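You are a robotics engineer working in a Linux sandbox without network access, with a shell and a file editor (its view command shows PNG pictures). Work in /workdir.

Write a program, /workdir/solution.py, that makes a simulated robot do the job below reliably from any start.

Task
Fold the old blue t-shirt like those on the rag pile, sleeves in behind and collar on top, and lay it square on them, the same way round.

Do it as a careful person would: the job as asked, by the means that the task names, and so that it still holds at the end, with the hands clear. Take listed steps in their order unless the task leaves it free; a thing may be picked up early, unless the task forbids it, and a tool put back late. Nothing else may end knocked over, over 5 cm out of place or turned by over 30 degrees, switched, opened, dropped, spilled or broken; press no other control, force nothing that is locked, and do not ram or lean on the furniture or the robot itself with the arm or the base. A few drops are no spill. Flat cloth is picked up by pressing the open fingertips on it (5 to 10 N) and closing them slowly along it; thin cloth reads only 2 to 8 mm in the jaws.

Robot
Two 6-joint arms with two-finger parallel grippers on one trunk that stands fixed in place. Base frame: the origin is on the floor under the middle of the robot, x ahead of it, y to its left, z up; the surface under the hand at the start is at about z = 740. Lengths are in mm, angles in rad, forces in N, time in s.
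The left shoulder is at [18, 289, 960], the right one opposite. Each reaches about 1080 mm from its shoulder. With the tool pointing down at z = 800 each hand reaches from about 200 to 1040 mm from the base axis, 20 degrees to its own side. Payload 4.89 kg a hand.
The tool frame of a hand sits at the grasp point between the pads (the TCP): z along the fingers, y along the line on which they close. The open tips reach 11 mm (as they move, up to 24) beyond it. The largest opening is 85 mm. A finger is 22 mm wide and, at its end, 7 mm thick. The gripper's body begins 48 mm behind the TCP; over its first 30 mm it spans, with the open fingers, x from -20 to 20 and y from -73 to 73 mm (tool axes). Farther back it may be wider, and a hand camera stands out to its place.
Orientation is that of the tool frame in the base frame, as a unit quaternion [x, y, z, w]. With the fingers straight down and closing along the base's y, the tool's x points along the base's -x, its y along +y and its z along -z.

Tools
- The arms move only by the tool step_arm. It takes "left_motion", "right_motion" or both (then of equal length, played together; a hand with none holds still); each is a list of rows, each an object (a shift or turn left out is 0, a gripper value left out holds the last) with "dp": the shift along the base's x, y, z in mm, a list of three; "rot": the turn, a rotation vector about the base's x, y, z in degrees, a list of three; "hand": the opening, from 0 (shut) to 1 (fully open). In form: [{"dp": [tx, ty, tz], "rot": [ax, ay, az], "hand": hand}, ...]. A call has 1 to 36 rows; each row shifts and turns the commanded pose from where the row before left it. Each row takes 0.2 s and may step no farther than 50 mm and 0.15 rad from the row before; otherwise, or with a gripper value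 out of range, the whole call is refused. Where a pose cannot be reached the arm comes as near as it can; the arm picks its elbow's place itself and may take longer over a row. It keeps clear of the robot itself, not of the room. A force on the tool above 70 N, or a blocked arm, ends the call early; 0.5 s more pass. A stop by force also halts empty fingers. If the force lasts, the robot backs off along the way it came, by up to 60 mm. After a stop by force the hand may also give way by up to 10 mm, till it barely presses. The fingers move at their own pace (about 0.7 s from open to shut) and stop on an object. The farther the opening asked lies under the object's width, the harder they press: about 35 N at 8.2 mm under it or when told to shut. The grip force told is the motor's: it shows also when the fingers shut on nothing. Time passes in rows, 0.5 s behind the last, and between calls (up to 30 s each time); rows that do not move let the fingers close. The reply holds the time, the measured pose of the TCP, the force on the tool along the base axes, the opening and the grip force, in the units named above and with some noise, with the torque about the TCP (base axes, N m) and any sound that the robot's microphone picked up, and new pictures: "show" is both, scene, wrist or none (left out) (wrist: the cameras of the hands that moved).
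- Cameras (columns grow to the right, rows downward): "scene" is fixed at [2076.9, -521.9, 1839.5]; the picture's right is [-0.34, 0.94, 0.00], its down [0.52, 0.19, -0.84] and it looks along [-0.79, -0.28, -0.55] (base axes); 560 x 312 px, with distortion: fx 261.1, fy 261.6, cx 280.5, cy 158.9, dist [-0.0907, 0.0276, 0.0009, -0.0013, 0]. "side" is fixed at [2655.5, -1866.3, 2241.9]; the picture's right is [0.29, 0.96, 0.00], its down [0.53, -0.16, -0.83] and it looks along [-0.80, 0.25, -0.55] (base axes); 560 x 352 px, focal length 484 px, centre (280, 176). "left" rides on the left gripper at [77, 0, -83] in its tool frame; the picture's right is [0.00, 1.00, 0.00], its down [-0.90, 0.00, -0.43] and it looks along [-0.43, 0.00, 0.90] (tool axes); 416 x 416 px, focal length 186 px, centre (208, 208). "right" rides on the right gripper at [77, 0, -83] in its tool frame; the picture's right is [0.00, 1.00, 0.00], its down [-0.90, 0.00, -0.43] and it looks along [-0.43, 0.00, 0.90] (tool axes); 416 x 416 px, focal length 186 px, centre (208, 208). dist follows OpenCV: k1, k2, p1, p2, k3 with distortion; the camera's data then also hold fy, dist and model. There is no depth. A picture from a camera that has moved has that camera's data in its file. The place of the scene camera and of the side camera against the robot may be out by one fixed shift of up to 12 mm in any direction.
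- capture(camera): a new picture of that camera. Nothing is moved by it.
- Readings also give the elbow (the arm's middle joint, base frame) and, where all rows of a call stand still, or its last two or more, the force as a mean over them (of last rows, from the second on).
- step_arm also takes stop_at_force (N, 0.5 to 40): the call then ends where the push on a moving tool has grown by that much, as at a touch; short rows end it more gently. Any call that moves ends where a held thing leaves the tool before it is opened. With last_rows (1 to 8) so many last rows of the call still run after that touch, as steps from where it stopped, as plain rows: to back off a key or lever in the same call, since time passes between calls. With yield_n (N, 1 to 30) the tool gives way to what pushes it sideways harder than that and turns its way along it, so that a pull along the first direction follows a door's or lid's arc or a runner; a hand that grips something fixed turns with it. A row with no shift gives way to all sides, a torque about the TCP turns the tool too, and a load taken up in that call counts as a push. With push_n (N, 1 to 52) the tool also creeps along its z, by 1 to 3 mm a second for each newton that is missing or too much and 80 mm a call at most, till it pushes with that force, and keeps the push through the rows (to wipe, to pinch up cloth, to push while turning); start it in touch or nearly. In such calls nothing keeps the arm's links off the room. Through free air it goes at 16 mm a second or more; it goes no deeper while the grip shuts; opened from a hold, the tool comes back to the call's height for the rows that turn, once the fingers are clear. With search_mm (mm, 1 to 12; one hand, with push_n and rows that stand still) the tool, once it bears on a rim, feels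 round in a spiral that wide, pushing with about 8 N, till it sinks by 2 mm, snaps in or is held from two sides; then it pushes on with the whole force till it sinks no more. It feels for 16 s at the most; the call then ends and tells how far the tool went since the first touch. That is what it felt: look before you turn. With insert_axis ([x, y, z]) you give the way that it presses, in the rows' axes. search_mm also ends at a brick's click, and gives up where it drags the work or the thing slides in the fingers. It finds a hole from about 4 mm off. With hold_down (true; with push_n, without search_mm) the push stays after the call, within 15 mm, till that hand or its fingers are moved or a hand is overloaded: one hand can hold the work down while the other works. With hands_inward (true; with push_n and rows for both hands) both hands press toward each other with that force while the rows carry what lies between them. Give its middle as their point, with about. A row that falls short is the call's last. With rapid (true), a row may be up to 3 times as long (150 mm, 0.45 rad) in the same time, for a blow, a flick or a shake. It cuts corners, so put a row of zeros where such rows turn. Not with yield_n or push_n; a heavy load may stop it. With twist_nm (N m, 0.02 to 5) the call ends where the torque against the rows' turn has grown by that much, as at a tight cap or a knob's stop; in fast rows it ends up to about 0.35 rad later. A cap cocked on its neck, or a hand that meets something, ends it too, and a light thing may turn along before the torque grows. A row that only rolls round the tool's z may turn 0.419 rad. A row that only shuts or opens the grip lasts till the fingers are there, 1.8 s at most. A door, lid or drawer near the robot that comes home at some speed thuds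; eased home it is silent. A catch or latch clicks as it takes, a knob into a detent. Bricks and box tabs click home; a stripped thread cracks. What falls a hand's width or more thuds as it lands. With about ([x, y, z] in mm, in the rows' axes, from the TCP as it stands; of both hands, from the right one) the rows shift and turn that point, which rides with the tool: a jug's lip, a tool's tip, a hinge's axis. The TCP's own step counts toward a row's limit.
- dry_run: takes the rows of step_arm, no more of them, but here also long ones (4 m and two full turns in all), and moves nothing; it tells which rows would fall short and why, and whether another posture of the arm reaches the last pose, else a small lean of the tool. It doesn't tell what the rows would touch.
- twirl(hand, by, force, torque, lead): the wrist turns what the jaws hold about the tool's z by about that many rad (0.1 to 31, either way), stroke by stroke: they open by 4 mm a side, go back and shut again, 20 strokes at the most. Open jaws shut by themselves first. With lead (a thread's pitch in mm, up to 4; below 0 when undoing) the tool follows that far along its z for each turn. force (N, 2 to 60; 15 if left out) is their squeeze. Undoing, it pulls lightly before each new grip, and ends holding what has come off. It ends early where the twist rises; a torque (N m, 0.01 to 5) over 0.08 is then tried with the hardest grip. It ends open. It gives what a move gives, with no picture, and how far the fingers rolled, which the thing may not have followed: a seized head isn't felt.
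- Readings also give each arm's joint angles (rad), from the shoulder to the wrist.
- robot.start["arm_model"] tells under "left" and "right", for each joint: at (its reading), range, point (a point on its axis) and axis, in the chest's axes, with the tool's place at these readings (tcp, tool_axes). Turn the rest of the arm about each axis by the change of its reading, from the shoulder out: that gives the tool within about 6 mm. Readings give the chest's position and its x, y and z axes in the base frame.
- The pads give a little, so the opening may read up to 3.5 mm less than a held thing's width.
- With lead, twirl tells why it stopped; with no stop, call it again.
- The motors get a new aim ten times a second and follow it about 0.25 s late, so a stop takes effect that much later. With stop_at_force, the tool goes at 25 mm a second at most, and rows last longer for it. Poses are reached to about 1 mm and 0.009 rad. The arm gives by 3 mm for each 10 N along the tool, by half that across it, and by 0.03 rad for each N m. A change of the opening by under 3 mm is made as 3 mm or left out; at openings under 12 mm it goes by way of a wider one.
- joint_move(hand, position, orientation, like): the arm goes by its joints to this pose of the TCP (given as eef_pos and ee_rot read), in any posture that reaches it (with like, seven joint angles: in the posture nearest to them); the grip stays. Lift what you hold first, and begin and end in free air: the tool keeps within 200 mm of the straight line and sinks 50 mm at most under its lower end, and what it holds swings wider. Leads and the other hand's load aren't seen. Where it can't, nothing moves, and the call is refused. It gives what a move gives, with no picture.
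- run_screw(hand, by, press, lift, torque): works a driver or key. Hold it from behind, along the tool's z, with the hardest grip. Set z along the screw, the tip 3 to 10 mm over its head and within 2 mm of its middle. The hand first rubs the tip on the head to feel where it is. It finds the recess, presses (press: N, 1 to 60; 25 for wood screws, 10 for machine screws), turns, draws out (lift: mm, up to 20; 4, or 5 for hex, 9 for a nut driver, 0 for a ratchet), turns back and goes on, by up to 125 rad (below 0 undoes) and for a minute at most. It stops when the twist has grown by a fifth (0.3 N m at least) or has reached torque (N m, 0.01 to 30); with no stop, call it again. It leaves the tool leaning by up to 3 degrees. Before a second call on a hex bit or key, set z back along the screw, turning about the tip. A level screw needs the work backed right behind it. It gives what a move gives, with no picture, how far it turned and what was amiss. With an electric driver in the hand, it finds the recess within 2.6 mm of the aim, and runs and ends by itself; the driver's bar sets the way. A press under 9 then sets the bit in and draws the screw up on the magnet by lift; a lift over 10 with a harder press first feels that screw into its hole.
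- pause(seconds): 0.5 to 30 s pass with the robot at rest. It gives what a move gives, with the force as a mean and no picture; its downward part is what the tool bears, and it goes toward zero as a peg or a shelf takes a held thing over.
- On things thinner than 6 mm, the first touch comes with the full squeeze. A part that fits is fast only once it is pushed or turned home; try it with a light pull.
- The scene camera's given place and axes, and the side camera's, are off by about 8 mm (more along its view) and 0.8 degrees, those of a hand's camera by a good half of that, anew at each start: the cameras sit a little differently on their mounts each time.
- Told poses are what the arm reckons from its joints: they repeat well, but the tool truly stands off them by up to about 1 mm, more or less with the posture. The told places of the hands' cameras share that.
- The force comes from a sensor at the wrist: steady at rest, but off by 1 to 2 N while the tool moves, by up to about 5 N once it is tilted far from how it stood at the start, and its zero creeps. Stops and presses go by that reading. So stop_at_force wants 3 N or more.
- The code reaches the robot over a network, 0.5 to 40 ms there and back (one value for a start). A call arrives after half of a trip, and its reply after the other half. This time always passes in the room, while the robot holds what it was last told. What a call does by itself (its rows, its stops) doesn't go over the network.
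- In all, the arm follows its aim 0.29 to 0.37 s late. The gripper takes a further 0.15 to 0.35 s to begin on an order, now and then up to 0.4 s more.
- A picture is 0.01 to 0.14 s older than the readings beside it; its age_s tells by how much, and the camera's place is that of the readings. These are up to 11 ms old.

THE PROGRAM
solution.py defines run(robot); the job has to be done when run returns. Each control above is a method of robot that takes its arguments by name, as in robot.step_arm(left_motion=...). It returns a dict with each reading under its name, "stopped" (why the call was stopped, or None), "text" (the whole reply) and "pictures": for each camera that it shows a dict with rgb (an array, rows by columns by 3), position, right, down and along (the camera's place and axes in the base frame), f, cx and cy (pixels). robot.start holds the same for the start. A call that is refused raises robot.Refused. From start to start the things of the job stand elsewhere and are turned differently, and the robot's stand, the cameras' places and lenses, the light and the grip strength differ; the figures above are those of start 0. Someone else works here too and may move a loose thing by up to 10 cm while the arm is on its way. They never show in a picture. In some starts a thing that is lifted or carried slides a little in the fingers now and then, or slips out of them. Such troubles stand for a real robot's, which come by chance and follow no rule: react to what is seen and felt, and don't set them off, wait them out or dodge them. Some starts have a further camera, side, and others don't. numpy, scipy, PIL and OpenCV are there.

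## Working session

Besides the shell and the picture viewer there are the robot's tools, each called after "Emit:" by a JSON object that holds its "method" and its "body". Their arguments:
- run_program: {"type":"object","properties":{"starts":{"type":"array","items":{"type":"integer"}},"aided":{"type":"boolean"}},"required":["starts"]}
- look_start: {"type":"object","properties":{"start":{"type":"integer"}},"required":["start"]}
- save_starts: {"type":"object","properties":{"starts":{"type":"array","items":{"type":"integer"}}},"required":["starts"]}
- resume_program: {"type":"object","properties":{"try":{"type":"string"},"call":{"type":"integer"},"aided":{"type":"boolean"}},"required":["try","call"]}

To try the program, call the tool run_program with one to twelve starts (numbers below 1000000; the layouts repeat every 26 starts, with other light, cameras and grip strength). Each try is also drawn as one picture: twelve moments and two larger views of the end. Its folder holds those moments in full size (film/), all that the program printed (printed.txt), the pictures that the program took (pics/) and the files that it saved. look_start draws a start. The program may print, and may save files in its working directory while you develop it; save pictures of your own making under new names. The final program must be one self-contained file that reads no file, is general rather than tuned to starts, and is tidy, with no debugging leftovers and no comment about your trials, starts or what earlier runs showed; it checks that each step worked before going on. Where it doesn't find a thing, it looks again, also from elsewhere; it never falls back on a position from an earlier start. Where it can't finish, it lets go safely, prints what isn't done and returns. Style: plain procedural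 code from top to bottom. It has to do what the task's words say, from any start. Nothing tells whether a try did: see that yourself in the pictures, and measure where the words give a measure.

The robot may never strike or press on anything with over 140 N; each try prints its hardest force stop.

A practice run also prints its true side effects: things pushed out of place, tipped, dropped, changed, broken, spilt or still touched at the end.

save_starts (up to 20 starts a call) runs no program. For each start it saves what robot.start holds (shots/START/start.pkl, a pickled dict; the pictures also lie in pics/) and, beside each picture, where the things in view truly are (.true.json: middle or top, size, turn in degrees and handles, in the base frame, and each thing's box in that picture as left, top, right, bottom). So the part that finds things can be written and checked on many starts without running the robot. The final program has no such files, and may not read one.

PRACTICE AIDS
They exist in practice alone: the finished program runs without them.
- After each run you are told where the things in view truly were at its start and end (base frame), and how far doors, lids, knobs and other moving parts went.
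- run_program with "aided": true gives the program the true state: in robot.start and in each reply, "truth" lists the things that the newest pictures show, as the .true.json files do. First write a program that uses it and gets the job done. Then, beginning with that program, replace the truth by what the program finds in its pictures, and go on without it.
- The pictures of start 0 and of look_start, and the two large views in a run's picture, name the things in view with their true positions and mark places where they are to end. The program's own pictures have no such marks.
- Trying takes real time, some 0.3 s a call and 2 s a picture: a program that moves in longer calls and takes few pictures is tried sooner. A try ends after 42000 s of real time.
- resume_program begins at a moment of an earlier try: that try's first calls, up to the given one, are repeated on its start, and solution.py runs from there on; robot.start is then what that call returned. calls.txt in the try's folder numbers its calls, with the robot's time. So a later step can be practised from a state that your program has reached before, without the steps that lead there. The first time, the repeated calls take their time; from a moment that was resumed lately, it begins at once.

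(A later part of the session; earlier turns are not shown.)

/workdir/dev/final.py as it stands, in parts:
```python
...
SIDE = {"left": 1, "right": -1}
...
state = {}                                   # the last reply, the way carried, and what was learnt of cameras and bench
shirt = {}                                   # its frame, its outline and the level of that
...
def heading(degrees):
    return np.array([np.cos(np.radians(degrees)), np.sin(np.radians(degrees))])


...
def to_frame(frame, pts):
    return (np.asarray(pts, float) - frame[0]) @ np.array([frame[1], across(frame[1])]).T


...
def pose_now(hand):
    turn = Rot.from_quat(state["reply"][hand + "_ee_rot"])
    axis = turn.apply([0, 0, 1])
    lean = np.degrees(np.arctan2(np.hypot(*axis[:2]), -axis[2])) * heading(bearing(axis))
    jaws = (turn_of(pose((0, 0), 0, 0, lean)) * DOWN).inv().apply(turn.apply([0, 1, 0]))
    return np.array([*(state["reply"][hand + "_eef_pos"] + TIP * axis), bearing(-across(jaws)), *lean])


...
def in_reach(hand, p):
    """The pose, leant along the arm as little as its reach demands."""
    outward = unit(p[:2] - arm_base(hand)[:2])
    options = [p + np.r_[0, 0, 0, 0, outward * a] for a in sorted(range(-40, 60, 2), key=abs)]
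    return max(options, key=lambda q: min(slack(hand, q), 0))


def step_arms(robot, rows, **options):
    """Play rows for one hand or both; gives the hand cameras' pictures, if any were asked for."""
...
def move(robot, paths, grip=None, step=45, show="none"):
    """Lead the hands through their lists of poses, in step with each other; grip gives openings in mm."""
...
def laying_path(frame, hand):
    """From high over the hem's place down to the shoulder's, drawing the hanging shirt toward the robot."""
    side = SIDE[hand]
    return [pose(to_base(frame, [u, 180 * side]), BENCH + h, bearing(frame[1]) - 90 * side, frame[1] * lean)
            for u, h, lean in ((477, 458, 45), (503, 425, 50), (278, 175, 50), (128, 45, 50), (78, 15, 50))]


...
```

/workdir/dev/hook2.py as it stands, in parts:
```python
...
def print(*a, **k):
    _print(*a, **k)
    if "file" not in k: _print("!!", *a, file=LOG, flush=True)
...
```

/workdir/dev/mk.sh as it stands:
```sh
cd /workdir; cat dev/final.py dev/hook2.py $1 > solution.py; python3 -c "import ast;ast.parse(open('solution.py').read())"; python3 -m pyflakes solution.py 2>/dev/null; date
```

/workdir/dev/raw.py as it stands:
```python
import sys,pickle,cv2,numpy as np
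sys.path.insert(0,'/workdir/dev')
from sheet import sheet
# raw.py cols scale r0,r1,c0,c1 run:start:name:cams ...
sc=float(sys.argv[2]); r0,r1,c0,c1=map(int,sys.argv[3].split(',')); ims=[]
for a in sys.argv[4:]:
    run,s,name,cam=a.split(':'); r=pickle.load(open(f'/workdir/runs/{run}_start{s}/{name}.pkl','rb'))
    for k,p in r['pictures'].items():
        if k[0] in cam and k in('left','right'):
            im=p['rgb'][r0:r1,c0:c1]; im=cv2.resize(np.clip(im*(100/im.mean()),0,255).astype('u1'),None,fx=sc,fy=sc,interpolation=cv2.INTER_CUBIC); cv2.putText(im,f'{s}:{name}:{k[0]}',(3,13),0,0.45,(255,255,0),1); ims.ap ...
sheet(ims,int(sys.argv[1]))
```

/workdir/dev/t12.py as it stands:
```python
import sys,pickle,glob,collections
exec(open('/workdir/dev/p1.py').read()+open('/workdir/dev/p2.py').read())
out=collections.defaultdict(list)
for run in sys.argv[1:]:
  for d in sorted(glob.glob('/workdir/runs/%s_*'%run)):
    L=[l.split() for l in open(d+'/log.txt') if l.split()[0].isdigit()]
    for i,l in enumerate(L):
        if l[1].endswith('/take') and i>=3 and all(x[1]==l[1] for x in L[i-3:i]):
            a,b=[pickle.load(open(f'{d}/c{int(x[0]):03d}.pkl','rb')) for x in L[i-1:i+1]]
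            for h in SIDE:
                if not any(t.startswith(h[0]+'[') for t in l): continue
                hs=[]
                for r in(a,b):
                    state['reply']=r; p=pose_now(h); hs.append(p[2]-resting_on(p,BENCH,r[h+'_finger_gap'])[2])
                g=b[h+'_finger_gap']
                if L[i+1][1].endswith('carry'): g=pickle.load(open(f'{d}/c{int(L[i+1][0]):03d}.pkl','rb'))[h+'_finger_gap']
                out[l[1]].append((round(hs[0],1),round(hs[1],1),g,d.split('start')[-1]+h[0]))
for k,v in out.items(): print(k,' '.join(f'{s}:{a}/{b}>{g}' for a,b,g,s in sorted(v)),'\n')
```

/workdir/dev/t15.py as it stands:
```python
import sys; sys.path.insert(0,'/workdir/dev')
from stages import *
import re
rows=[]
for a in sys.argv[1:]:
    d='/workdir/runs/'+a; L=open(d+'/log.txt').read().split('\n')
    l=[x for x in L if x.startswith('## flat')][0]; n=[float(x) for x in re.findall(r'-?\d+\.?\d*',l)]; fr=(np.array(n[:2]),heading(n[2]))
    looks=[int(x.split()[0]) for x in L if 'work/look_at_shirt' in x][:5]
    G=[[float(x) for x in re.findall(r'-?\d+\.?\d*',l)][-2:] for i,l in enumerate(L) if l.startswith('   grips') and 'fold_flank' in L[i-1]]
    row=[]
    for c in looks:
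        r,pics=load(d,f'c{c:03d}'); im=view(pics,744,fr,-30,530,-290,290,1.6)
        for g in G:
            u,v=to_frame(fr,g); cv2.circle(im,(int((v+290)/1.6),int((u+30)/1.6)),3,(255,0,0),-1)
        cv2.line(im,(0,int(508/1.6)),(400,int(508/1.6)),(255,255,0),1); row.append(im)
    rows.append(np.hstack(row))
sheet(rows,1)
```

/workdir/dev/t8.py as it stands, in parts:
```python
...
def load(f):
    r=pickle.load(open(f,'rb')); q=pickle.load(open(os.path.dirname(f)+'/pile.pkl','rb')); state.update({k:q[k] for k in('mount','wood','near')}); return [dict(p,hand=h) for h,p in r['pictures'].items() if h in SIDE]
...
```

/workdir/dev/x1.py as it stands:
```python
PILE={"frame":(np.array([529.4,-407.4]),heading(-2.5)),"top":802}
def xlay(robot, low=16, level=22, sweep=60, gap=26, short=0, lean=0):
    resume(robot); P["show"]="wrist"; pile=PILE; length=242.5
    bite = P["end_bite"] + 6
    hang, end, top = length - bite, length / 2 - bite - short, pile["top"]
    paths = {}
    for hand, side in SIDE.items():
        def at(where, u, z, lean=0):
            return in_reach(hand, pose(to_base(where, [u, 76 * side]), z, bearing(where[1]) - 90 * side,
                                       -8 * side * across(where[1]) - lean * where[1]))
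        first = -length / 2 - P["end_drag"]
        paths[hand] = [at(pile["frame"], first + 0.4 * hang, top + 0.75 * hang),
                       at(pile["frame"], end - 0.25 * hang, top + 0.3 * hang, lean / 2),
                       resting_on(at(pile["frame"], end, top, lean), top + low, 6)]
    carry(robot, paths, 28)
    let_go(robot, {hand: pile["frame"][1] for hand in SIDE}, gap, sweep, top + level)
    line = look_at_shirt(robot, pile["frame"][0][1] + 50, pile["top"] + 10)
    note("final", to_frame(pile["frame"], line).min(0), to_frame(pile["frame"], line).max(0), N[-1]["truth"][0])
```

View /workdir/dev/m.png

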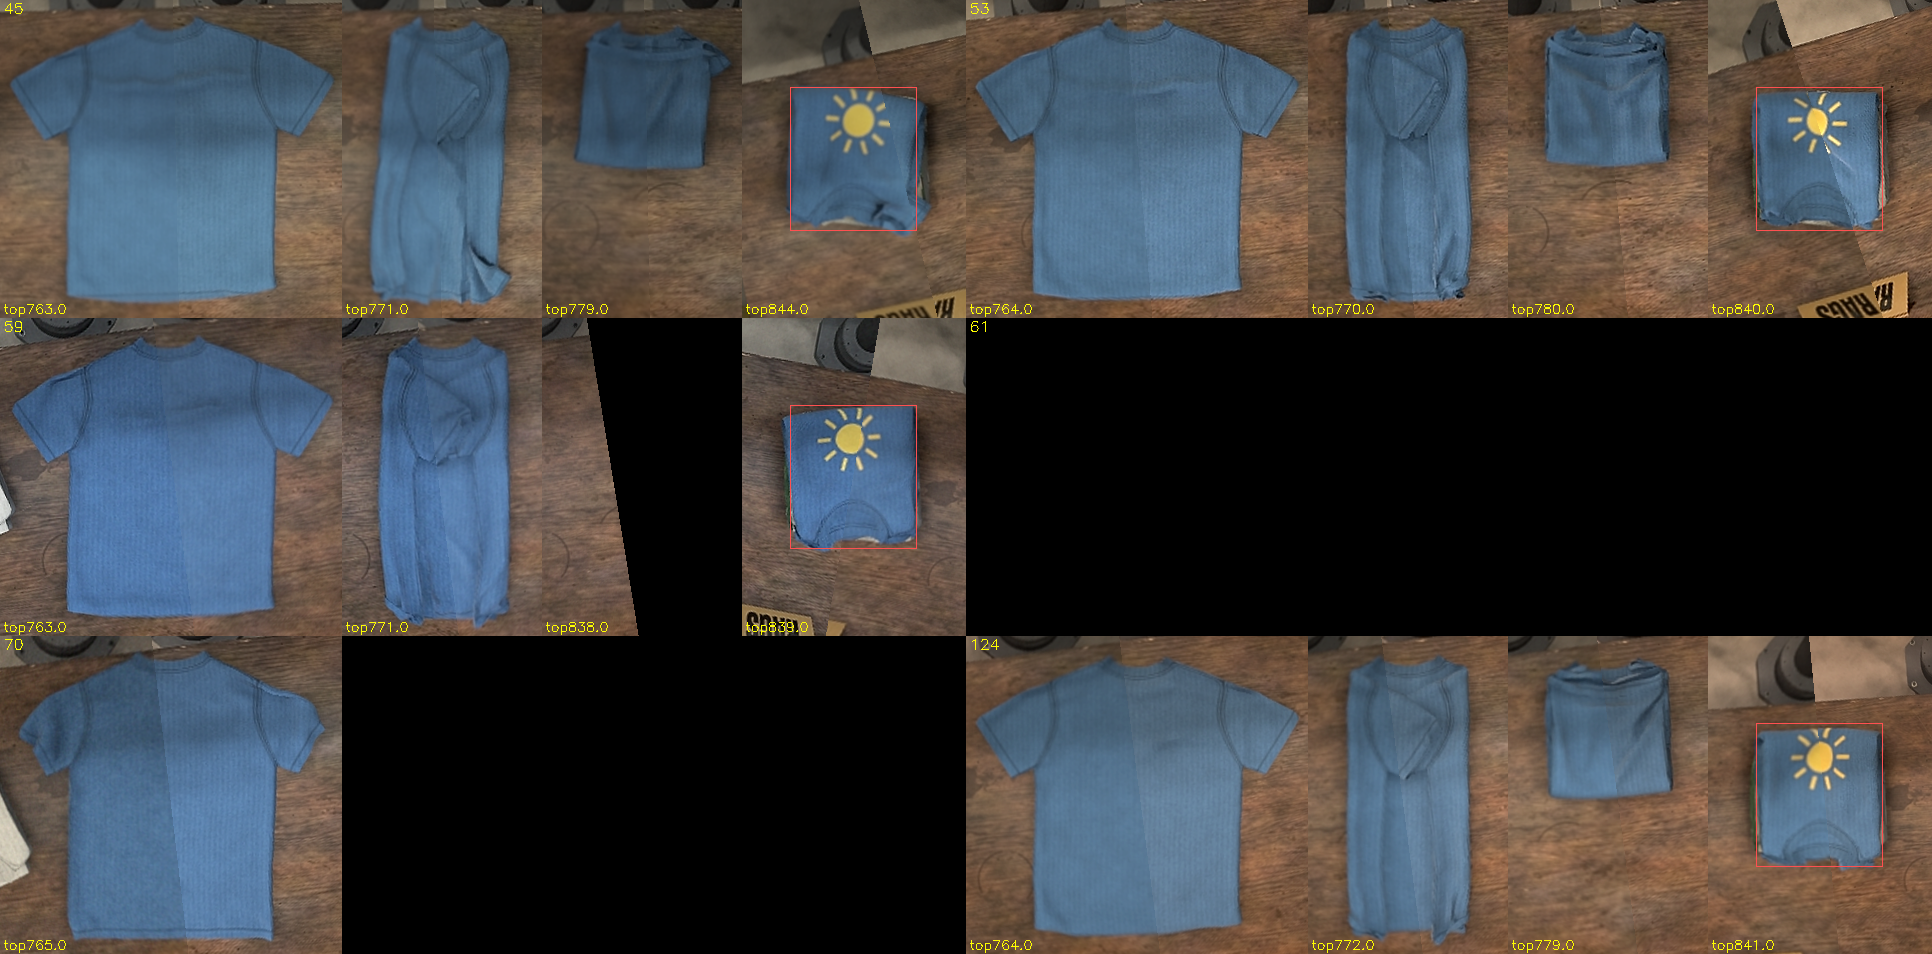

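```bash
cd /workdir && cut -c1-170 runs/021_start61/log.txt | tail -24; python3 dev/t15.py 021_start45 021_start70 021_start59; cp dev/m.png dev/m2.png; python3 dev/raw.py 4 1.1 0,416,0,416 021:61:c008:lr 021:61:c009:lr 021:61:c012:lr 021:61:c013:lr 021:61:c014:lr 021:61:c017:lr
```

```text
4 do_job/look_at_pile t=9.9 real=18 l[501, 440, 1004] F0.2 gap85.2 g0 r[510, -309, 1144] F-0.1 gap85.2 g0 
5 do_job/look_at_pile t=11.4 real=21 l[501, 440, 1004] F0.3 gap85.2 g0 r[650, -311, 1144] F-0.7 gap85.2 g0 
6 do_job/look_at_pile t=14.0 real=27 l[500, 440, 1004] F0.3 gap85.2 g0 r[510, -430, 1145] F0.0 gap85.2 g0 
7 do_job/look_at_pile t=15.5 real=29 l[500, 440, 1004] F0.7 gap85.2 g0 r[650, -429, 1144] F0.0 gap85.2 g0 
## pile (array([ 689.9, -432.5]), 26.1) 799.28 [0] near 382.0 1086.0 place (array([396,  20]), 0.0)
8 do_job/look_at_shirt t=18.9 real=37 l[619, 130, 1133] F-0.2 gap85.2 g0 r[619, -90, 1134] F-0.3 gap85.2 g0 
9 spread/take t=21.3 real=41 l[657, 62, 885] F0.1 gap37.2 g0 r[714, -113, 885] F-0.1 gap36.9 g0 
10 spread/take t=23.2 real=55 l[655, 61, 764] F2.2 gap37.2 g0 r[711, -113, 766] F4.5 gap36.9 g0 
11 spread/take t=24.6 real=78 l[655, 61, 764] F6.6 gap37.2 g1 r[712, -113, 766] F6.5 gap37.2 g1 
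12 spread/take t=27.3 real=138 l[644, 51, 766] F4.2 gap5.2 g4 r[698, -111, 767] F5.3 gap2.0 g42 
   grips [(0, array([0, 0]), array([663.1,  69.7])), (0, array([0, 0]), array([ 723.2, -114.3]))]
13 spread/carry t=31.5 real=280 l[855, 200, 1213] F-0.8 gap3.2 g42 r[854, -161, 1213] F-0.4 gap2.0 g42 
14 spread/carry t=36.3 real=448 l[456, 200, 770] F-0.3 gap3.2 g42 r[456, -159, 770] F0.6 gap2.0 g41 
15 spread/let_go t=37.6 real=468 l[456, 200, 770] F1.8 gap34.4 g0 r[456, -159, 770] F2.9 gap34.0 g0 
16 spread/let_go t=40.0 real=485 l[425, 200, 865] F0.1 gap34.4 g0 r[426, -159, 866] F-0.2 gap34.0 g0 
17 work/look_at_shirt t=42.3 real=489 l[620, 130, 1134] F0.4 gap85.2 g0 r[620, -90, 1134] F0.1 gap85.2 g0 
!! While spreading the shirt: the sleeves were not found.
18 work/withdraw t=45.2 real=492 l[620, 130, 1254] F-0.3 gap42.4 g0 r[619, -90, 1254] F-0.5 gap43.2 g0 
19 work/look_at_shirt t=47.3 real=495 l[620, 141, 1134] F0.4 gap84.8 g0 r[620, -79, 1134] F0.1 gap84.8 g0 
!! While spreading the shirt: the sleeves were not found.
20 work/withdraw t=49.8 real=497 l[620, 140, 1254] F-0.3 gap43.2 g0 r[620, -79, 1254] F-0.5 gap42.4 g0 
21 work/look_at_shirt t=51.1 real=499 l[620, 140, 1134] F0.4 gap85.2 g0 r[619, -81, 1135] F0.6 gap85.2 g0 
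!! The job is not done: spreading the shirt did not work.
22 run/withdraw t=53.9 real=502 l[620, 140, 1254] F0.3 gap42.4 g0 r[620, -80, 1254] F-0.5 gap42.4 g0 
```

View /workdir/dev/m.png

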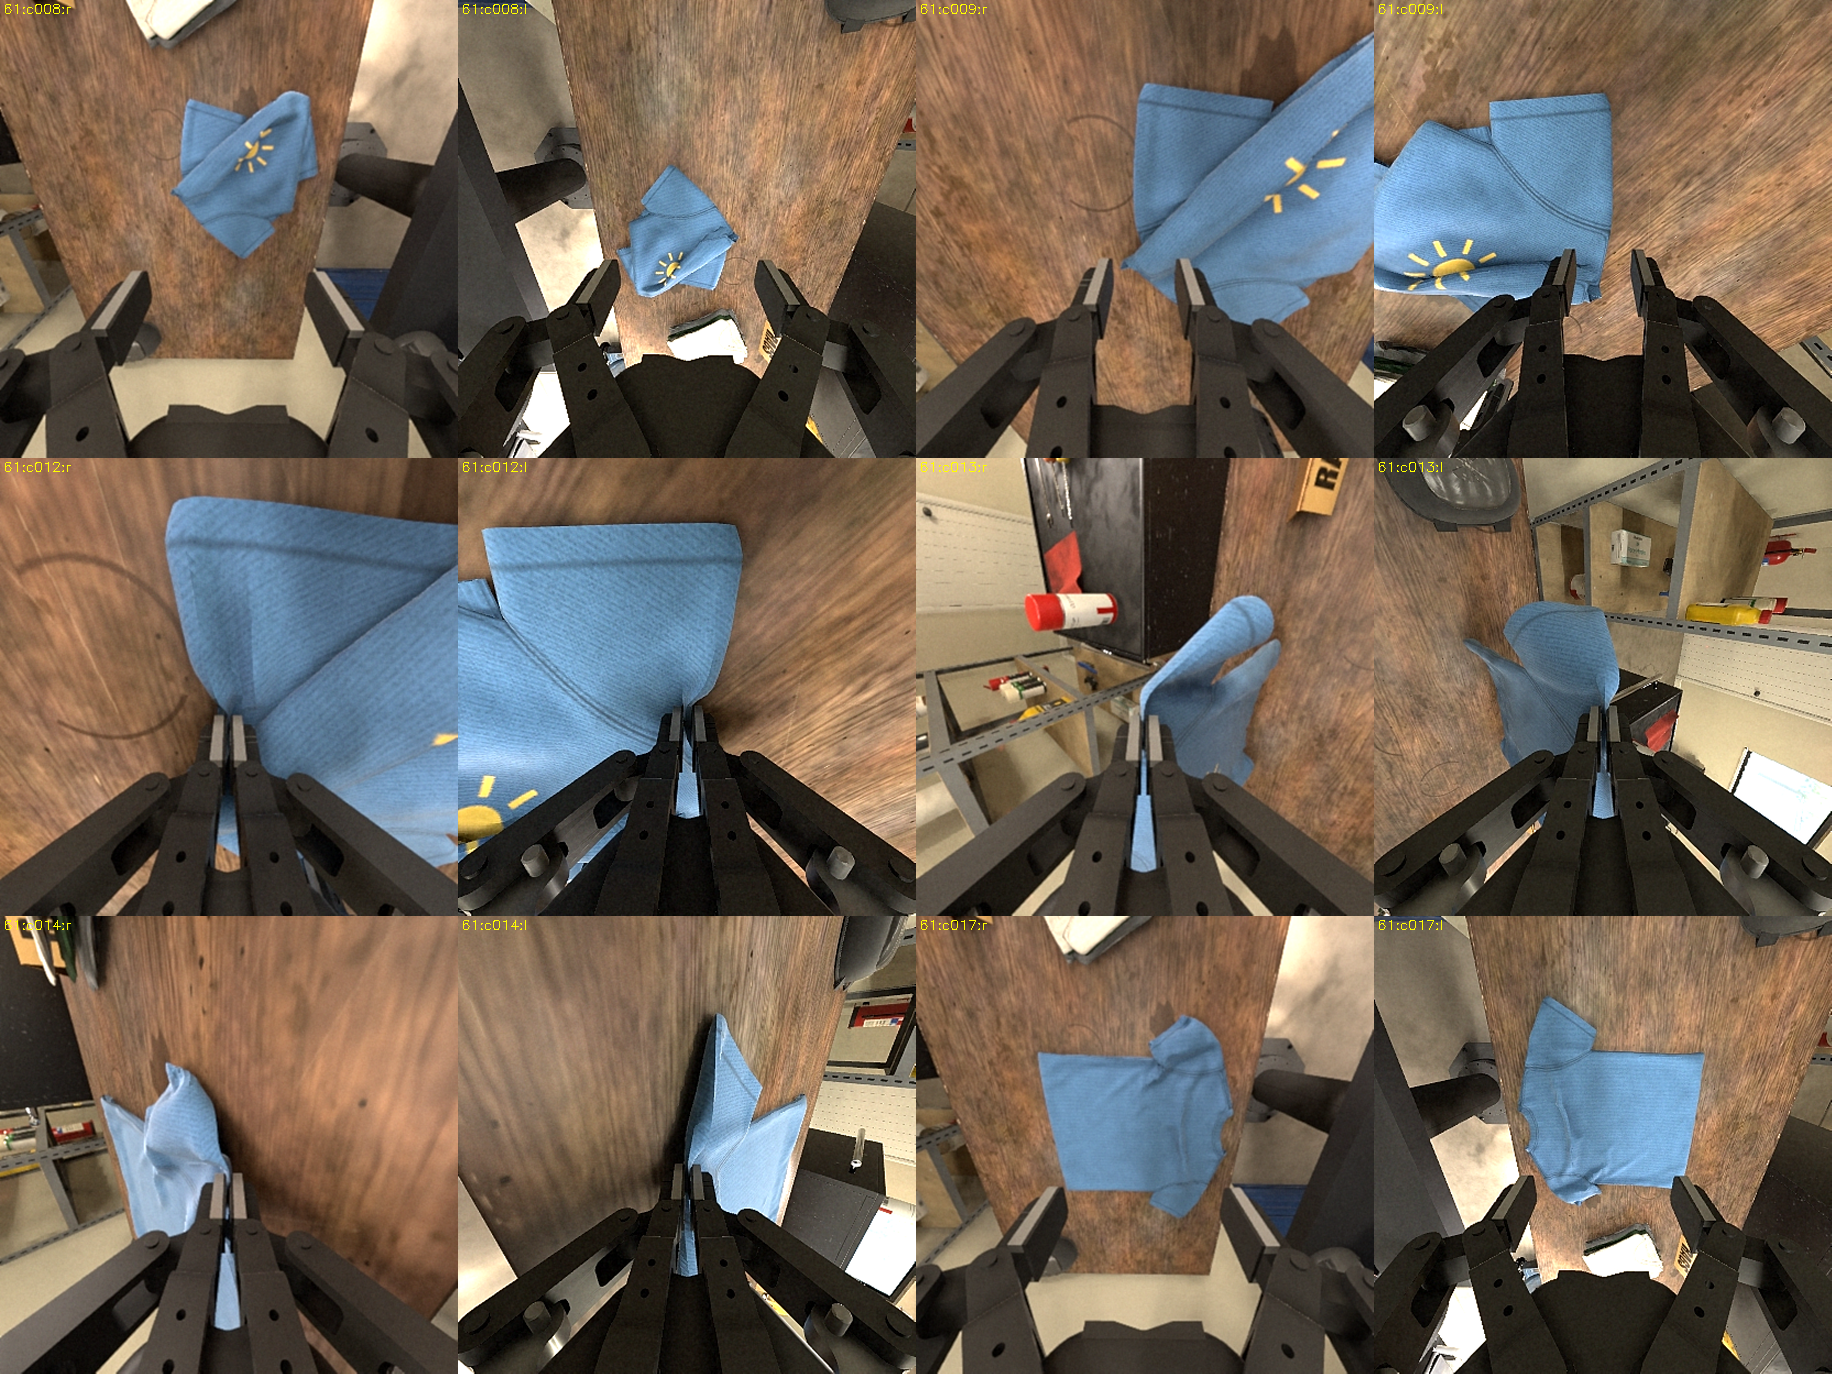

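View /workdir/dev/m2.png

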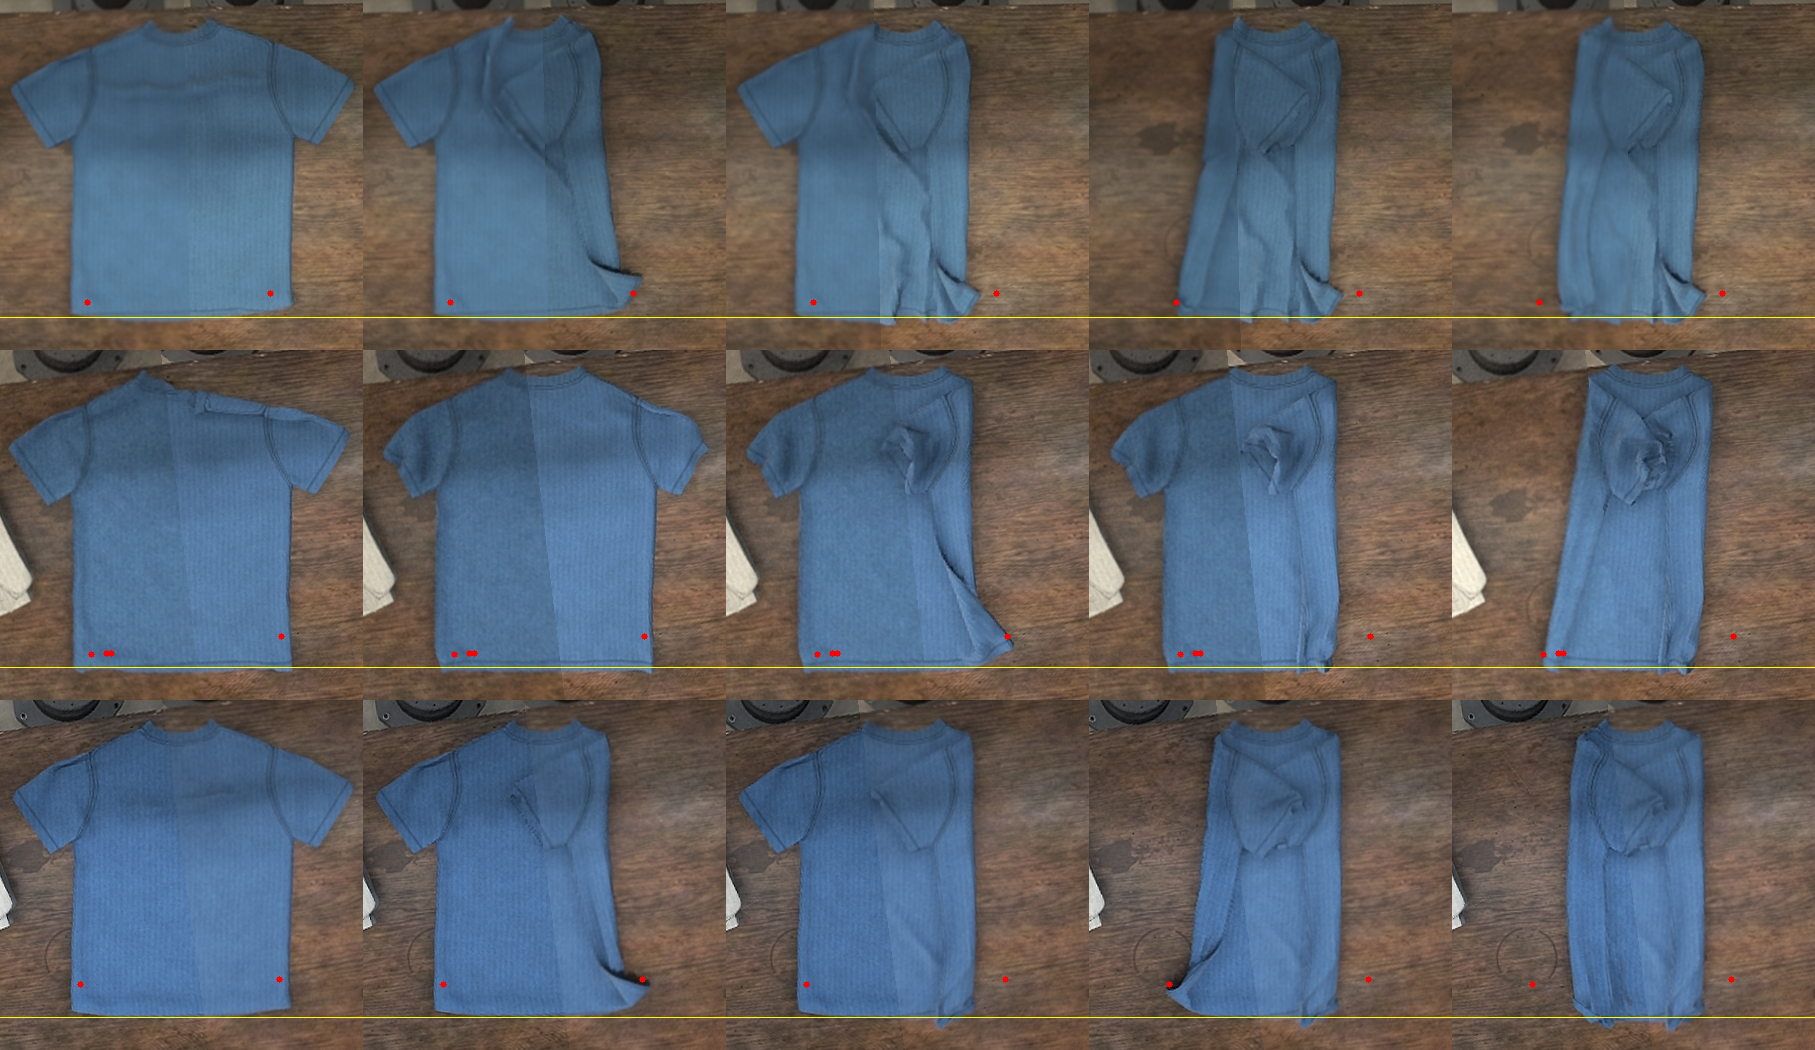

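```bash
cd /workdir && ls dev/*.md dev/*.txt 2>/dev/null; cat > dev/t16.py <<'EOF'
import sys,pickle,glob,re
exec(open('/workdir/dev/final.py').read())
np.set_printoptions(linewidth=200,suppress=True)
def tr(r): return {t['name']:t for t in (r['truth']['things'] if isinstance(r['truth'],dict) else r['truth'])} if 'truth' in r else {}
for run in sys.argv[1:]:
  for d in sorted(glob.glob('/workdir/runs/%s_*'%run)):
    T=open(d+'/log.txt').read().split('\n'); L=[l.split() for l in T if l and l.split()[0].isdigit()]
    l=[x for x in T if x.startswith('## pile ')][0]; n=[float(x) for x in re.findall(r'-?\d+\.?\d*',l)]; fr=(np.array(n[-3:-1]),heading(n[-1]))
    for i,l in enumerate(L):
        if l[1]=='spread/carry' and L[i-1][1]!='spread/carry':
            o=[d.split('/')[-1][:3]+':'+d.split('start')[-1].ljust(3), str(int(n[-3]))]
            for j in (i-1,i,i+1,i+4):
                try: r=pickle.load(open(f'{d}/c{int(L[j][0]):03d}.pkl','rb'))
                except Exception: continue
                t=tr(r).get('blue t-shirt')
                if not t: o.append('?'); continue
                c=np.array(t['corners']); uv=to_frame(fr,c[:,:2])
                if j==i-1: o.append('from %4d'%uv[:2,0].mean())
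                else: o.append('| hem u%4d %4d z%3d %3d'%(*uv[:2,0],*(c[:2,2]-740))+(' hands %d gaps %.1f %.1f'%(to_frame(fr,r['left_eef_pos'][:2])[0],r['left_finger_gap'],r['right_finger_gap']) if j==i else ''))
            print(*o)
EOF
python3 dev/t16.py 018 019 020 021; python3 dev/t12.py 021
```

```text
018:28  400 from   56 | hem u 468  494 z383 398 hands 459 gaps 3.6 3.2 | hem u 113  476 z 16   4 | hem u 106  476 z 11   4
018:34  410 from   64 | hem u 486  500 z401 410 hands 459 gaps 3.7 3.9 | hem u 114  460 z 16  19 | hem u 108  459 z 11  19
018:35  402 from   66 | hem u 465  511 z375 401 hands 459 gaps 3.1 3.1 | hem u 109  459 z 16  12 | hem u 102  459 z 11  12
018:38  400 from   86 | hem u 470  493 z394 402 hands 459 gaps 2.8 3.5 | hem u 103  468 z  9   4 | hem u 103  466 z  9   5
018:41  400 from   14 | hem u 462  501 z375 401 hands 459 gaps 4.0 3.6 | hem u 103  466 z 13  11 | hem u 105  109 z  9   8
018:46  462 from  146 | hem u 471  512 z376 403 hands 460 gaps 3.2 3.2 | hem u 110  455 z 16  18 | hem u 104  455 z 11  18
019:27  400 from  198 | hem u 469  493 z396 403 hands 459 gaps 3.1 3.1 | hem u 111  451 z  2  23 | hem u 104  453 z  5  10
019:33  448 from   95 | hem u 434  460 z389 377 hands 459 gaps 3.0 3.3 | hem u  74  111 z 17   9 | hem u  70  109 z  2   7
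019:37  400 from  141 | hem u 472  468 z363 381 hands 459 gaps 2.8 3.6 | hem u 110  466 z  9  10 | hem u 108  105 z  8  11
019:44  448 from  177 | hem u 457  508 z367 405 hands 459 gaps 3.2 2.8 | hem u 106  460 z 11  10 | hem u 100  460 z 12  10
019:54  420 from   15 | hem u 471  486 z403 408 hands 459 gaps 2.1 3.1 | hem u 110  455 z  8  11 | hem u 106  455 z 13  11
019:72  452 from  121 | hem u 465  520 z360 393 hands 460 gaps 2.9 2.9 | hem u 111  460 z 15  22 | hem u 107  459 z  8  22
020:31  388 from   51 | hem u 491  471 z380 383 hands 459 gaps 3.2 3.2 | hem u 105  454 z 14  20 | hem u 110  102 z  6  10
020:43  412 from   10 | hem u 463  505 z396 371 hands 458 gaps 4.0 4.0 | hem u  89  451 z 14  23 | hem u  80  451 z  6  23
020:48  420 from  -15 | hem u 456  469 z405 415 hands 459 gaps 2.4 3.3 | hem u  85  479 z 19   4 | hem u  88  479 z  6   4
020:60  416 from   58 | hem u 477  514 z375 404 hands 460 gaps 2.9 3.2 | hem u 109  463 z 15  11 | hem u 105  463 z 11  11
020:80  384 from   78 | hem u 467  497 z379 402 hands 459 gaps 3.5 3.1 | hem u 114  468 z  9  12 | hem u 107  465 z 13  12
020:98  456 from  127 | hem u 457  487 z401 375 hands 459 gaps 3.2 4.0 | hem u 111  449 z  8  22 | hem u  71  448 z  3  22
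021:124 456 from  127 | hem u 467  506 z372 400 hands 459 gaps 3.3 3.3 | hem u 107  453 z 16  23 | hem u 101  451 z 10  23
021:45  396 from   91 | hem u 470  476 z371 385 hands 459 gaps 4.4 3.2 | hem u 108  465 z 17  12 | hem u 108  103 z  6  11
021:53  404 from  199 | hem u 470  513 z376 403 hands 458 gaps 3.3 3.3 | hem u 109  456 z  9  21 | hem u 104  454 z 12  22
021:59  452 from   99 | hem u 465  495 z405 387 hands 459 gaps 3.5 3.5 | hem u 108  451 z 11  22 | hem u 107  451 z  9  22
021:61  396 from   71 | hem u 444  458 z389 399 hands 459 gaps 3.2 2.0 | hem u  77  448 z 21   9 | hem u 105   98 z  6   7
021:70  452 from  175 | hem u 457  497 z378 403 hands 460 gaps 3.6 3.2 | hem u 107  464 z  9   4 | hem u  64  461 z  3  14
021:70  452 from  280 | hem u 447  503 z389 366 hands 459 gaps 3.6 3.2 | hem u  69  471 z 20  15 | hem u  68  466 z 10  15
spread/take 70r:2.3/1.3>3.2 61l:2.5/1.8>3.2 59r:2.9/2.1>3.5 53l:3.0/1.9>3.3 45l:3.0/2.4>4.4 124l:3.1/1.9>3.3 70r:3.1/2.1>3.2 59l:3.1/2.5>3.5 45r:3.5/2.2>3.2 70l:3.5/2.7>3.6 70l:3.8/2.5>3.6 53r:3.9/2.2>3.3 124r:4.0/2.6>3.3 61r:4.1/2.7>2.0 

fold_sleeve/take 53l:2.9/2.0>2.1 59r:2.9/2.1>2.6 59l:2.9/2.1>2.9 45l:3.0/1.9>2.8 124l:3.1/1.9>2.4 70r:3.1/2.3>2.8 53r:3.2/2.3>2.4 45r:3.3/2.2>3.2 124r:3.3/2.6>2.4 70l:4.8/3.3>2.0 

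fold_flank/take 53l:3.2/2.1>2.1 59l:3.9/2.5>2.6 70l:3.9/2.7>2.8 53r:3.9/2.8>3.3 124l:4.1/2.7>2.4 124r:4.3/3.2>2.4 70r:4.4/3.0>3.6 70r:4.6/3.2>3.6 70r:4.6/3.4>3.6 59r:4.9/2.6>2.6 45l:5.2/2.5>3.2 45r:5.5/3.5>3.2 

fold_half/take 59r:0.6/1.6>6.1 45l:1.1/1.8>3.6 53r:1.1/2.4>3.9 53l:1.2/2.7>4.5 45r:1.3/2.3>4.0 59l:1.9/2.4>3.2 124r:2.3/3.7>5.9 124l:2.8/3.6>5.9 

turn_onto_pile/take 53l:0.7/2.1>6.3 59r:0.8/2.5>7.0 45r:0.9/1.9>6.0 124l:0.9/2.3>6.8 45l:0.9/3.2>6.0 53r:1.0/1.9>7.5 124r:1.0/2.7>6.8 59l:1.0/3.5>5.1 
```

```bash
cd /workdir && for r in $(ls runs | cut -c1-3 | sort -u); do d=$(ls -d runs/${r}_* | head -1); echo "$r n=$(ls -d runs/${r}_* | wc -l) $(awk '$1 ~ /^[0-9]+$/ {print $2}' $d/log.txt 2>/dev/null | cut -d/ -f1 | uniq | tr '\n' ' ' | cut -c1-260)"; done; nproc
```

```text
003 n=1 
004 n=1 
005 n=1 
006 n=1 
007 n=3 
008 n=12 
009 n=12 
010 n=6 run spread run fold_side 
011 n=1 xhalf _run xhalf 
012 n=1 xhalf 
013 n=1 fold_half _run turn_onto_pile _run 
014 n=1 fold_half _run turn_onto_pile _run 
015 n=1 fold_half _run turn_onto_pile _run 
016 n=1 xlay 
017 n=1 turn_onto_pile _run 
018 n=6 do_job spread work fold_sleeve work fold_flank work fold_sleeve work fold_flank work fold_half work turn_onto_pile work 
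019 n=6 do_job spread work fold_sleeve work fold_flank work fold_sleeve work fold_flank work fold_half work turn_onto_pile work 
020 n=6 do_job spread work fold_sleeve work fold_flank work fold_sleeve work fold_flank work fold_half work turn_onto_pile work 
021 n=6 do_job spread work fold_sleeve work fold_flank work fold_sleeve work fold_flank work fold_half work turn_onto_pile work run 
2
```

```bash
cd /workdir && python3 - <<'EOF'
import pickle
r=pickle.load(open('runs/021_start61/c013.pkl','rb'))
t=r['truth']; print([x for x in (t['things'] if isinstance(t,dict) else t) if 'blue' in x['name']])
EOF
cut -c1-120 runs/010_*/log.txt | awk '{print $2}' | uniq | head -30 | tr '\n' ' '; grep -n "def fold_side" -A32 $(ls -d runs/010_* | head -1)/solution.py; grep -n "def fold_side" -A32 $(ls -d runs/009_* | head -1)/solution.py
```

```text
[{'name': 'blue t-shirt', 'centre': [886.0, 22.0, 1035.0], 'corners': [[840.0, -231.0, 1129.0], [854.0, -233.0, 1139.0], [915.0, 263.0, 1140.0], [866.0, 264.0, 1109.0]], 'top_z': 1228.0, 'own_corners': [[876.0, 181.0, 782.0], [904.0, -150.0, 784.0], [854.0, -233.0, 1139.0], [913.0, 262.0, 1152.0]], 'lies_open': 0.16, 'neck': [913.0, 21.0, 1197.0]}]
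24, run/survey run/look_at_pile pile run/look_at_shirt spread/take spread/carry spread/let_go run/look_at_shirt flat fold_side/take (most "solution.py", _run(Spy(robot))  "solution.py", frame,  "solution.py", = "solution.py", =  "solution.py", dict(grip,  "solution.py", Trouble("the the 24, 580:def fold_side(robot, frame, hand):
581-    """Fold one side over the back: first the sleeve by its tip, then the hem's corner."""
582-    side, other = SIDE[hand], min(SIDE, key=lambda h: h == hand)
583-    outward = side * across(frame[1])
584-
585-    def place(p, mirrored=False):
586-        return to_base(frame, [p[0], side * (2 * P["half"] + 6 - p[1] if mirrored else p[1])])
587-
588-    tip_normal = unit(outward - 0.2 * frame[1])
589-    sleeve = dict(edge_grip(place(SLEEVE_TIP), tip_normal, P["tip_bite"], 0), find=on_corner)
590-    hem = dict(edge_grip(place(HEM - [17 if P["both"] else 35, 0]), outward, P["hem_bite"], 0), find=on_hem_corner, along=frame[1])
591-    jobs = [(sleeve, place(SLEEVE_TIP, True), unit(-outward - 0.2 * frame[1]), 0),
592-            (hem, place(HEM - [17, 0], True), -outward, P["side_over"])]
593-    for batch in ([{other: jobs[0], hand: jobs[1]}] if P["both"] else [{hand: jobs[0]}, {hand: jobs[1]}]):
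594-        grips = take(robot, {h: job[0] for h, job in batch.items()})
595-        carry(robot, {h: fold_path(h, grips[h], job[1], job[2], P["low"], P["side_lean"], job[3]) for h, job in batch.items()}, 30)
596-        let_go(robot, {h: -outward for h in batch}, 28, P["side_sweep"])
597-
598-
599-def end_grips(frame, u, way, bite):
600-    """Grips on an end of the folded shirt, near its corners, with the wrists leaning apart."""
601-    return {hand: edge_grip(to_base(frame, [u, 76 * side]), way * frame[1], bite, -90 * side, 8) for hand, side in SIDE.items()}
602-
603-
604-def fold_half(robot, frame, length):
605-    """Fold the hem onto the collar."""
606-    grips = take(robot, end_grips(frame, length, 1, P["half_bite"]), BENCH + 6)
607-    carry(robot, {hand: fold_path(hand, grips[hand], to_base(frame, [P["half_short"], 76 * side]), -frame[1], 20, P["half_lean"])
608-                  for hand, side in SIDE.items()})
609-    let_go(robot, {hand: -frame[1] for hand in SIDE}, 32, P["half_sweep"])
610-
611-
612-def turn_onto_pile(robot, frame, length, pile):
140:def fold_side(robot,F,RM,side,grips,apex=75,lean=35,slant=0,vf=107,kind=2,tag='',low=13):
141-    """grips: hand -> (u,v,normal angle deg in left-side coords,bite,pitch)"""
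142-    sg=np.array([1,side])
143-    d=np.array([np.cos(np.radians(slant)),-np.sin(np.radians(slant))]); nrm=np.array([-d[1],d[0]]); p0=np.array([100.,vf])
144-    W={};inw={};g0={};arc={}
145-    for h,(u,v,a,bite,pitch) in grips.items():
146-        n=np.array([np.cos(np.radians(a)),np.sin(np.radians(a))]); gap=bite+6
147-        e=np.array([u,v],float); tcp=F((e-n*(bite-gap/2))*sg); nw=RM@(n*sg)
148-        y0=yaw_for(nw,0 if 30<a<150 else -side*60); n1=n-2*(n@nrm)*nrm; y1=yaw_for(RM@(n1*sg),y0)
149-        o=ori(y0,pitch); zt=o.apply([0,0,1]); tip=np.array([*tcp,BENCH+3+11*abs(np.sin(np.radians(pitch)))])
150-        W[h]=[(tip-TIP*zt+[0,0,60],o,gap/85),(tip-TIP*zt,o)]; inw[h]=-nw; g0[h]=gap/85
151-        m=e-n*bite; R=(m-p0)@nrm; foot=m-R*nrm
152-        arc[h]=[]
153-        for phi,t in((45,.5),(90,1),(135,.5),(180,0)):
154-            s=t*(apex-vf); k=1-0.2*abs(np.sin(np.radians(2*phi)))
155-            q=foot+nrm*(s+(R-s)*k*np.cos(np.radians(phi))); hh=(R-s)*k*np.sin(np.radians(phi))+low*phi/180+3
156-            o=ori(y0+(y1-y0)*phi/180,pitch,side*lean*max(0,phi-45)/135)
157-            arc[h].append((np.array([*F(q*sg),BENCH+hh+11*abs(np.sin(np.radians(pitch)))])-TIP*o.apply([0,0,1]),o,0))
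158-    for h in PARK:
159-        if h not in W: W[h]=[PARK[h]]*2
160-    W={h:[(np.array([*w[0][0][:2],900.]),*w[0][1:])]+w if h in grips else [w[0]]+w for h,w in W.items()}
161-    path(robot,step=48,**W); log(tag+'near')
162-    close(robot,inw,g0,kind)
163-    r=path(robot,step=30,show='wrist',**arc); log(tag+'over')
164-    release(robot,list(grips),0.35)
165-    path(robot,step=30,**{h:[(pos(h)-40*rot(h).apply([0,0,1]),rot(h)),(pos(h)-40*rot(h).apply([0,0,1])+[0,0,90],ori())] for h in grips})
166-MID=(159,242.5,56.4,33,0); LOW=(186,224.6,56.4,30,0); TOP=(101,250,152.7,33,0)
167-def run(robot):
168-    keep(robot.start); k=startno()//26
169-    spread(robot,1+k%2)
170-    r=look(robot,'flat'); F,RM,c=shirt_frame(r)
171-    HEM=lambda b=33,p=-12,u=440:(u,172,90,b,p)
172-    V=[dict(g=[MID]),dict(g=[LOW]),dict(g=[LOW],slant=4),dict(g=[LOW],apex=45),dict(g=[(240,173,90,33,0)],apex=40),dict(g=[(300,173,90,33,0)],apex=30),
```

```bash
cd /workdir && sed -i "s/t\['corners'\]/t['own_corners']/; s/if j==i else ''))/if j==i else '')+' neck %d'%to_frame(fr,t['neck'][:2])[0])/" dev/t16.py && python3 dev/t16.py 018 019 020 021; sed -n 172,200p $(ls -d runs/009_* | head -1)/solution.py; grep -n '"both"\|both=' runs/010_*/solution.py | head -3 | cut -c1-250
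```

```text
018:28  400 from   34 | hem u 487  494 z 43  46 hands 459 gaps 3.6 3.2 neck 431 | hem u 455  466 z  2   1 neck 31 | hem u 455  466 z  2   1 neck 25
018:34  410 from  137 | hem u 497  524 z 41  45 hands 459 gaps 3.7 3.9 neck 516 | hem u 447  449 z  2   1 neck 27 | hem u 447  449 z  2   1 neck 25
018:35  402 from  123 | hem u 493  485 z 44  48 hands 459 gaps 3.1 3.1 neck 514 | hem u 457  457 z  2   1 neck 30 | hem u 457  457 z  2   1 neck 21
018:38  400 from  118 | hem u 479  480 z 44  41 hands 459 gaps 2.8 3.5 neck 522 | hem u 475  457 z  2   1 neck 52 | hem u 475  457 z  2   1 neck 23
018:41  400 from   88 | hem u 493  513 z 45  49 hands 459 gaps 4.0 3.6 neck 519 | hem u 451  465 z  2   1 neck 34 | hem u 451  465 z  2   1 neck 30
018:46  462 from  162 | hem u 483  504 z 44  48 hands 460 gaps 3.2 3.2 neck 433 | hem u 435  441 z  2   1 neck 32 | hem u 435  441 z  2   1 neck 25
019:27  400 from  214 | hem u 476  489 z 43  47 hands 459 gaps 3.1 3.1 neck 514 | hem u 443  448 z  2   1 neck 37 | hem u 443  448 z  2   1 neck 27
019:33  448 from  145 | hem u 493  479 z 39  47 hands 459 gaps 3.0 3.3 neck 520 | hem u 468  439 z  2   2 neck 41 | hem u 469  439 z  2   2 neck 38
019:37  400 from  209 | hem u 483  498 z 40  44 hands 459 gaps 2.8 3.6 neck 523 | hem u 460  460 z  2   1 neck 42 | hem u 460  460 z  2   1 neck 23
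019:44  448 from  177 | hem u 483  506 z 43  53 hands 459 gaps 3.2 2.8 neck 527 | hem u 450  454 z  2   1 neck 28 | hem u 450  454 z  2   1 neck 24
019:54  420 from   12 | hem u 488  510 z 44  50 hands 459 gaps 2.1 3.1 neck 523 | hem u 434  442 z  2   2 neck 45 | hem u 434  442 z  2   2 neck 36
019:72  452 from  154 | hem u 489  498 z 40  42 hands 460 gaps 2.9 2.9 neck 518 | hem u 456  452 z  2   1 neck 27 | hem u 456  452 z  2   1 neck 21
020:31  388 from   98 | hem u 494  515 z 42  49 hands 459 gaps 3.2 3.2 neck 518 | hem u 445  445 z  2   1 neck 31 | hem u 445  445 z  2   1 neck 27
020:43  412 from   98 | hem u 490  501 z 45  50 hands 458 gaps 4.0 4.0 neck 526 | hem u 452  446 z  2   1 neck 31 | hem u 452  446 z  2   1 neck 20
020:48  420 from    8 | hem u 418  435 z 51  51 hands 459 gaps 2.4 3.3 neck 504 | hem u 450  479 z  2   4 neck 26 | hem u 450  479 z  2   4 neck 18
020:60  416 from  136 | hem u 493  500 z 39  45 hands 460 gaps 2.9 3.2 neck 519 | hem u 455  460 z  2   1 neck 35 | hem u 455  460 z  2   1 neck 24
020:80  384 from   53 | hem u 491  505 z 48  49 hands 459 gaps 3.5 3.1 neck 522 | hem u 473  467 z  5   2 neck 66 | hem u 473  463 z  4   2 neck 17
020:98  456 from  155 | hem u 485  481 z 43  48 hands 459 gaps 3.2 4.0 neck 431 | hem u 460  442 z  1   1 neck 30 | hem u 460  442 z  1   1 neck 21
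021:124 456 from  156 | hem u 487  498 z 42  45 hands 459 gaps 3.3 3.3 neck 515 | hem u 438  448 z  2   1 neck 37 | hem u 438  446 z  2   2 neck 23
021:45  396 from  151 | hem u 494  491 z 41  46 hands 459 gaps 4.4 3.2 neck 517 | hem u 452  464 z  2   1 neck 30 | hem u 452  464 z  2   1 neck 26
021:53  404 from  212 | hem u 484  520 z 43  50 hands 458 gaps 3.3 3.3 neck 516 | hem u 447  448 z  2   1 neck 28 | hem u 447  448 z  2   1 neck 24
021:59  452 from  145 | hem u 489  505 z 41  52 hands 459 gaps 3.5 3.5 neck 517 | hem u 443  445 z  2   2 neck 26 | hem u 443  445 z  2   2 neck 20
021:61  396 from  126 | hem u 480  508 z 42  44 hands 459 gaps 3.2 2.0 neck 517 | hem u 396  414 z  3   1 neck 48 | hem u 396  414 z  4   1 neck 38
021:70  452 from  175 | hem u 471  479 z 48  53 hands 460 gaps 3.6 3.2 neck 529 | hem u 473  464 z  5   4 neck 89 | hem u 469  465 z  5   4 neck 22
021:70  452 from  463 | hem u 531  525 z 64  65 hands 459 gaps 3.6 3.2 neck 423 | hem u 469  466 z  2   6 neck 21 | hem u 471  463 z  2   6 neck 2
    V=[dict(g=[MID]),dict(g=[LOW]),dict(g=[LOW],slant=4),dict(g=[LOW],apex=45),dict(g=[(240,173,90,33,0)],apex=40),dict(g=[(300,173,90,33,0)],apex=30),
       dict(g=[MID,HEM()],lean=0),dict(g=[MID,HEM()]),dict(g=[MID,HEM(24)],apex=60),dict(g=[TOP,HEM()],lean=20),dict(g=[MID],apex=45,slant=4),dict(g=[MID,HEM(24)],apex=85,vf=100,lean=45)]
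    for side,v in((1,V[k]),(-1,V[(k+6)%12])):
        v=dict(v); g=v.pop('g'); own,other=('left','right')[::side]
        grips={own:g[0]} if len(g)==1 else {other:g[0],own:g[1]}
        fold_side(robot,F,RM,side,grips,kind=2 if side>0 else 1,tag=own[0],**v)
        look(robot,'side'+own[0])
runs/010_start315/solution.py:528:P = dict(tip_bite=24, hem_bite=20, side_lean=40, side_sweep=0, side_over=20, half=104, both=False, low=13,
runs/010_start315/solution.py:590:    hem = dict(edge_grip(place(HEM - [17 if P["both"] else 35, 0]), outward, P["hem_bite"], 0), find=on_hem_corner, along=frame[1])
runs/010_start315/solution.py:593:    for batch in ([{other: jobs[0], hand: jobs[1]}] if P["both"] else [{hand: jobs[0]}, {hand: jobs[1]}]):
```

```bash
cd /workdir && cat > dev/res_common.py <<'EOF'
def tr(r): return {t['name']:t for t in (r['truth']['things'] if isinstance(r['truth'],dict) else r['truth'])} if 'truth' in r else {}
def hem(tag, fr):
    t = tr(state["reply"]).get("blue t-shirt")
    if t:
        c = np.array(t["own_corners"]); uv = to_frame(fr, c[:, :2])
        print(tag, "t=%.1f" % state["reply"]["clock"], "hem u", uv[:2, 0], "z", c[:2, 2] - 740, "neck", to_frame(fr, t["neck"][:2]).round(), t["neck"][2] - 740, "hand", to_frame(fr, pose_now("left")[:2]).round(), round(pose_now("left")[2] - 740))
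def restore(d, name="pile"):
    q = pickle.load(open(f"/workdir/runs/{d}/{name}.pkl", "rb"))
    state.update({k: q[k] for k in ("mount", "wood", "near", "far", "pile")}); shirt.update(q["shirt"])
    state["trail"] = {hand: [] for hand in SIDE}
EOF
cat dev/res_common.py - > dev/x1.py <<'EOF'
def do_job(robot):
    restore("021_start61"); place = (np.array([396., 20]), heading(0))
    for k in range(7):
        step_arms(robot, {hand: [{}] for hand in SIDE}, show="wrist"); hem("still", place)
    move(robot, {hand: [in_reach(hand, p) for p in laying_path(place, hand)[1:]] for hand in SIDE}, step=35, show="wrist"); hem("laid", place)
EOF
sh dev/mk.sh dev/x1.py
```

```text
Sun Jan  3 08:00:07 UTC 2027
```

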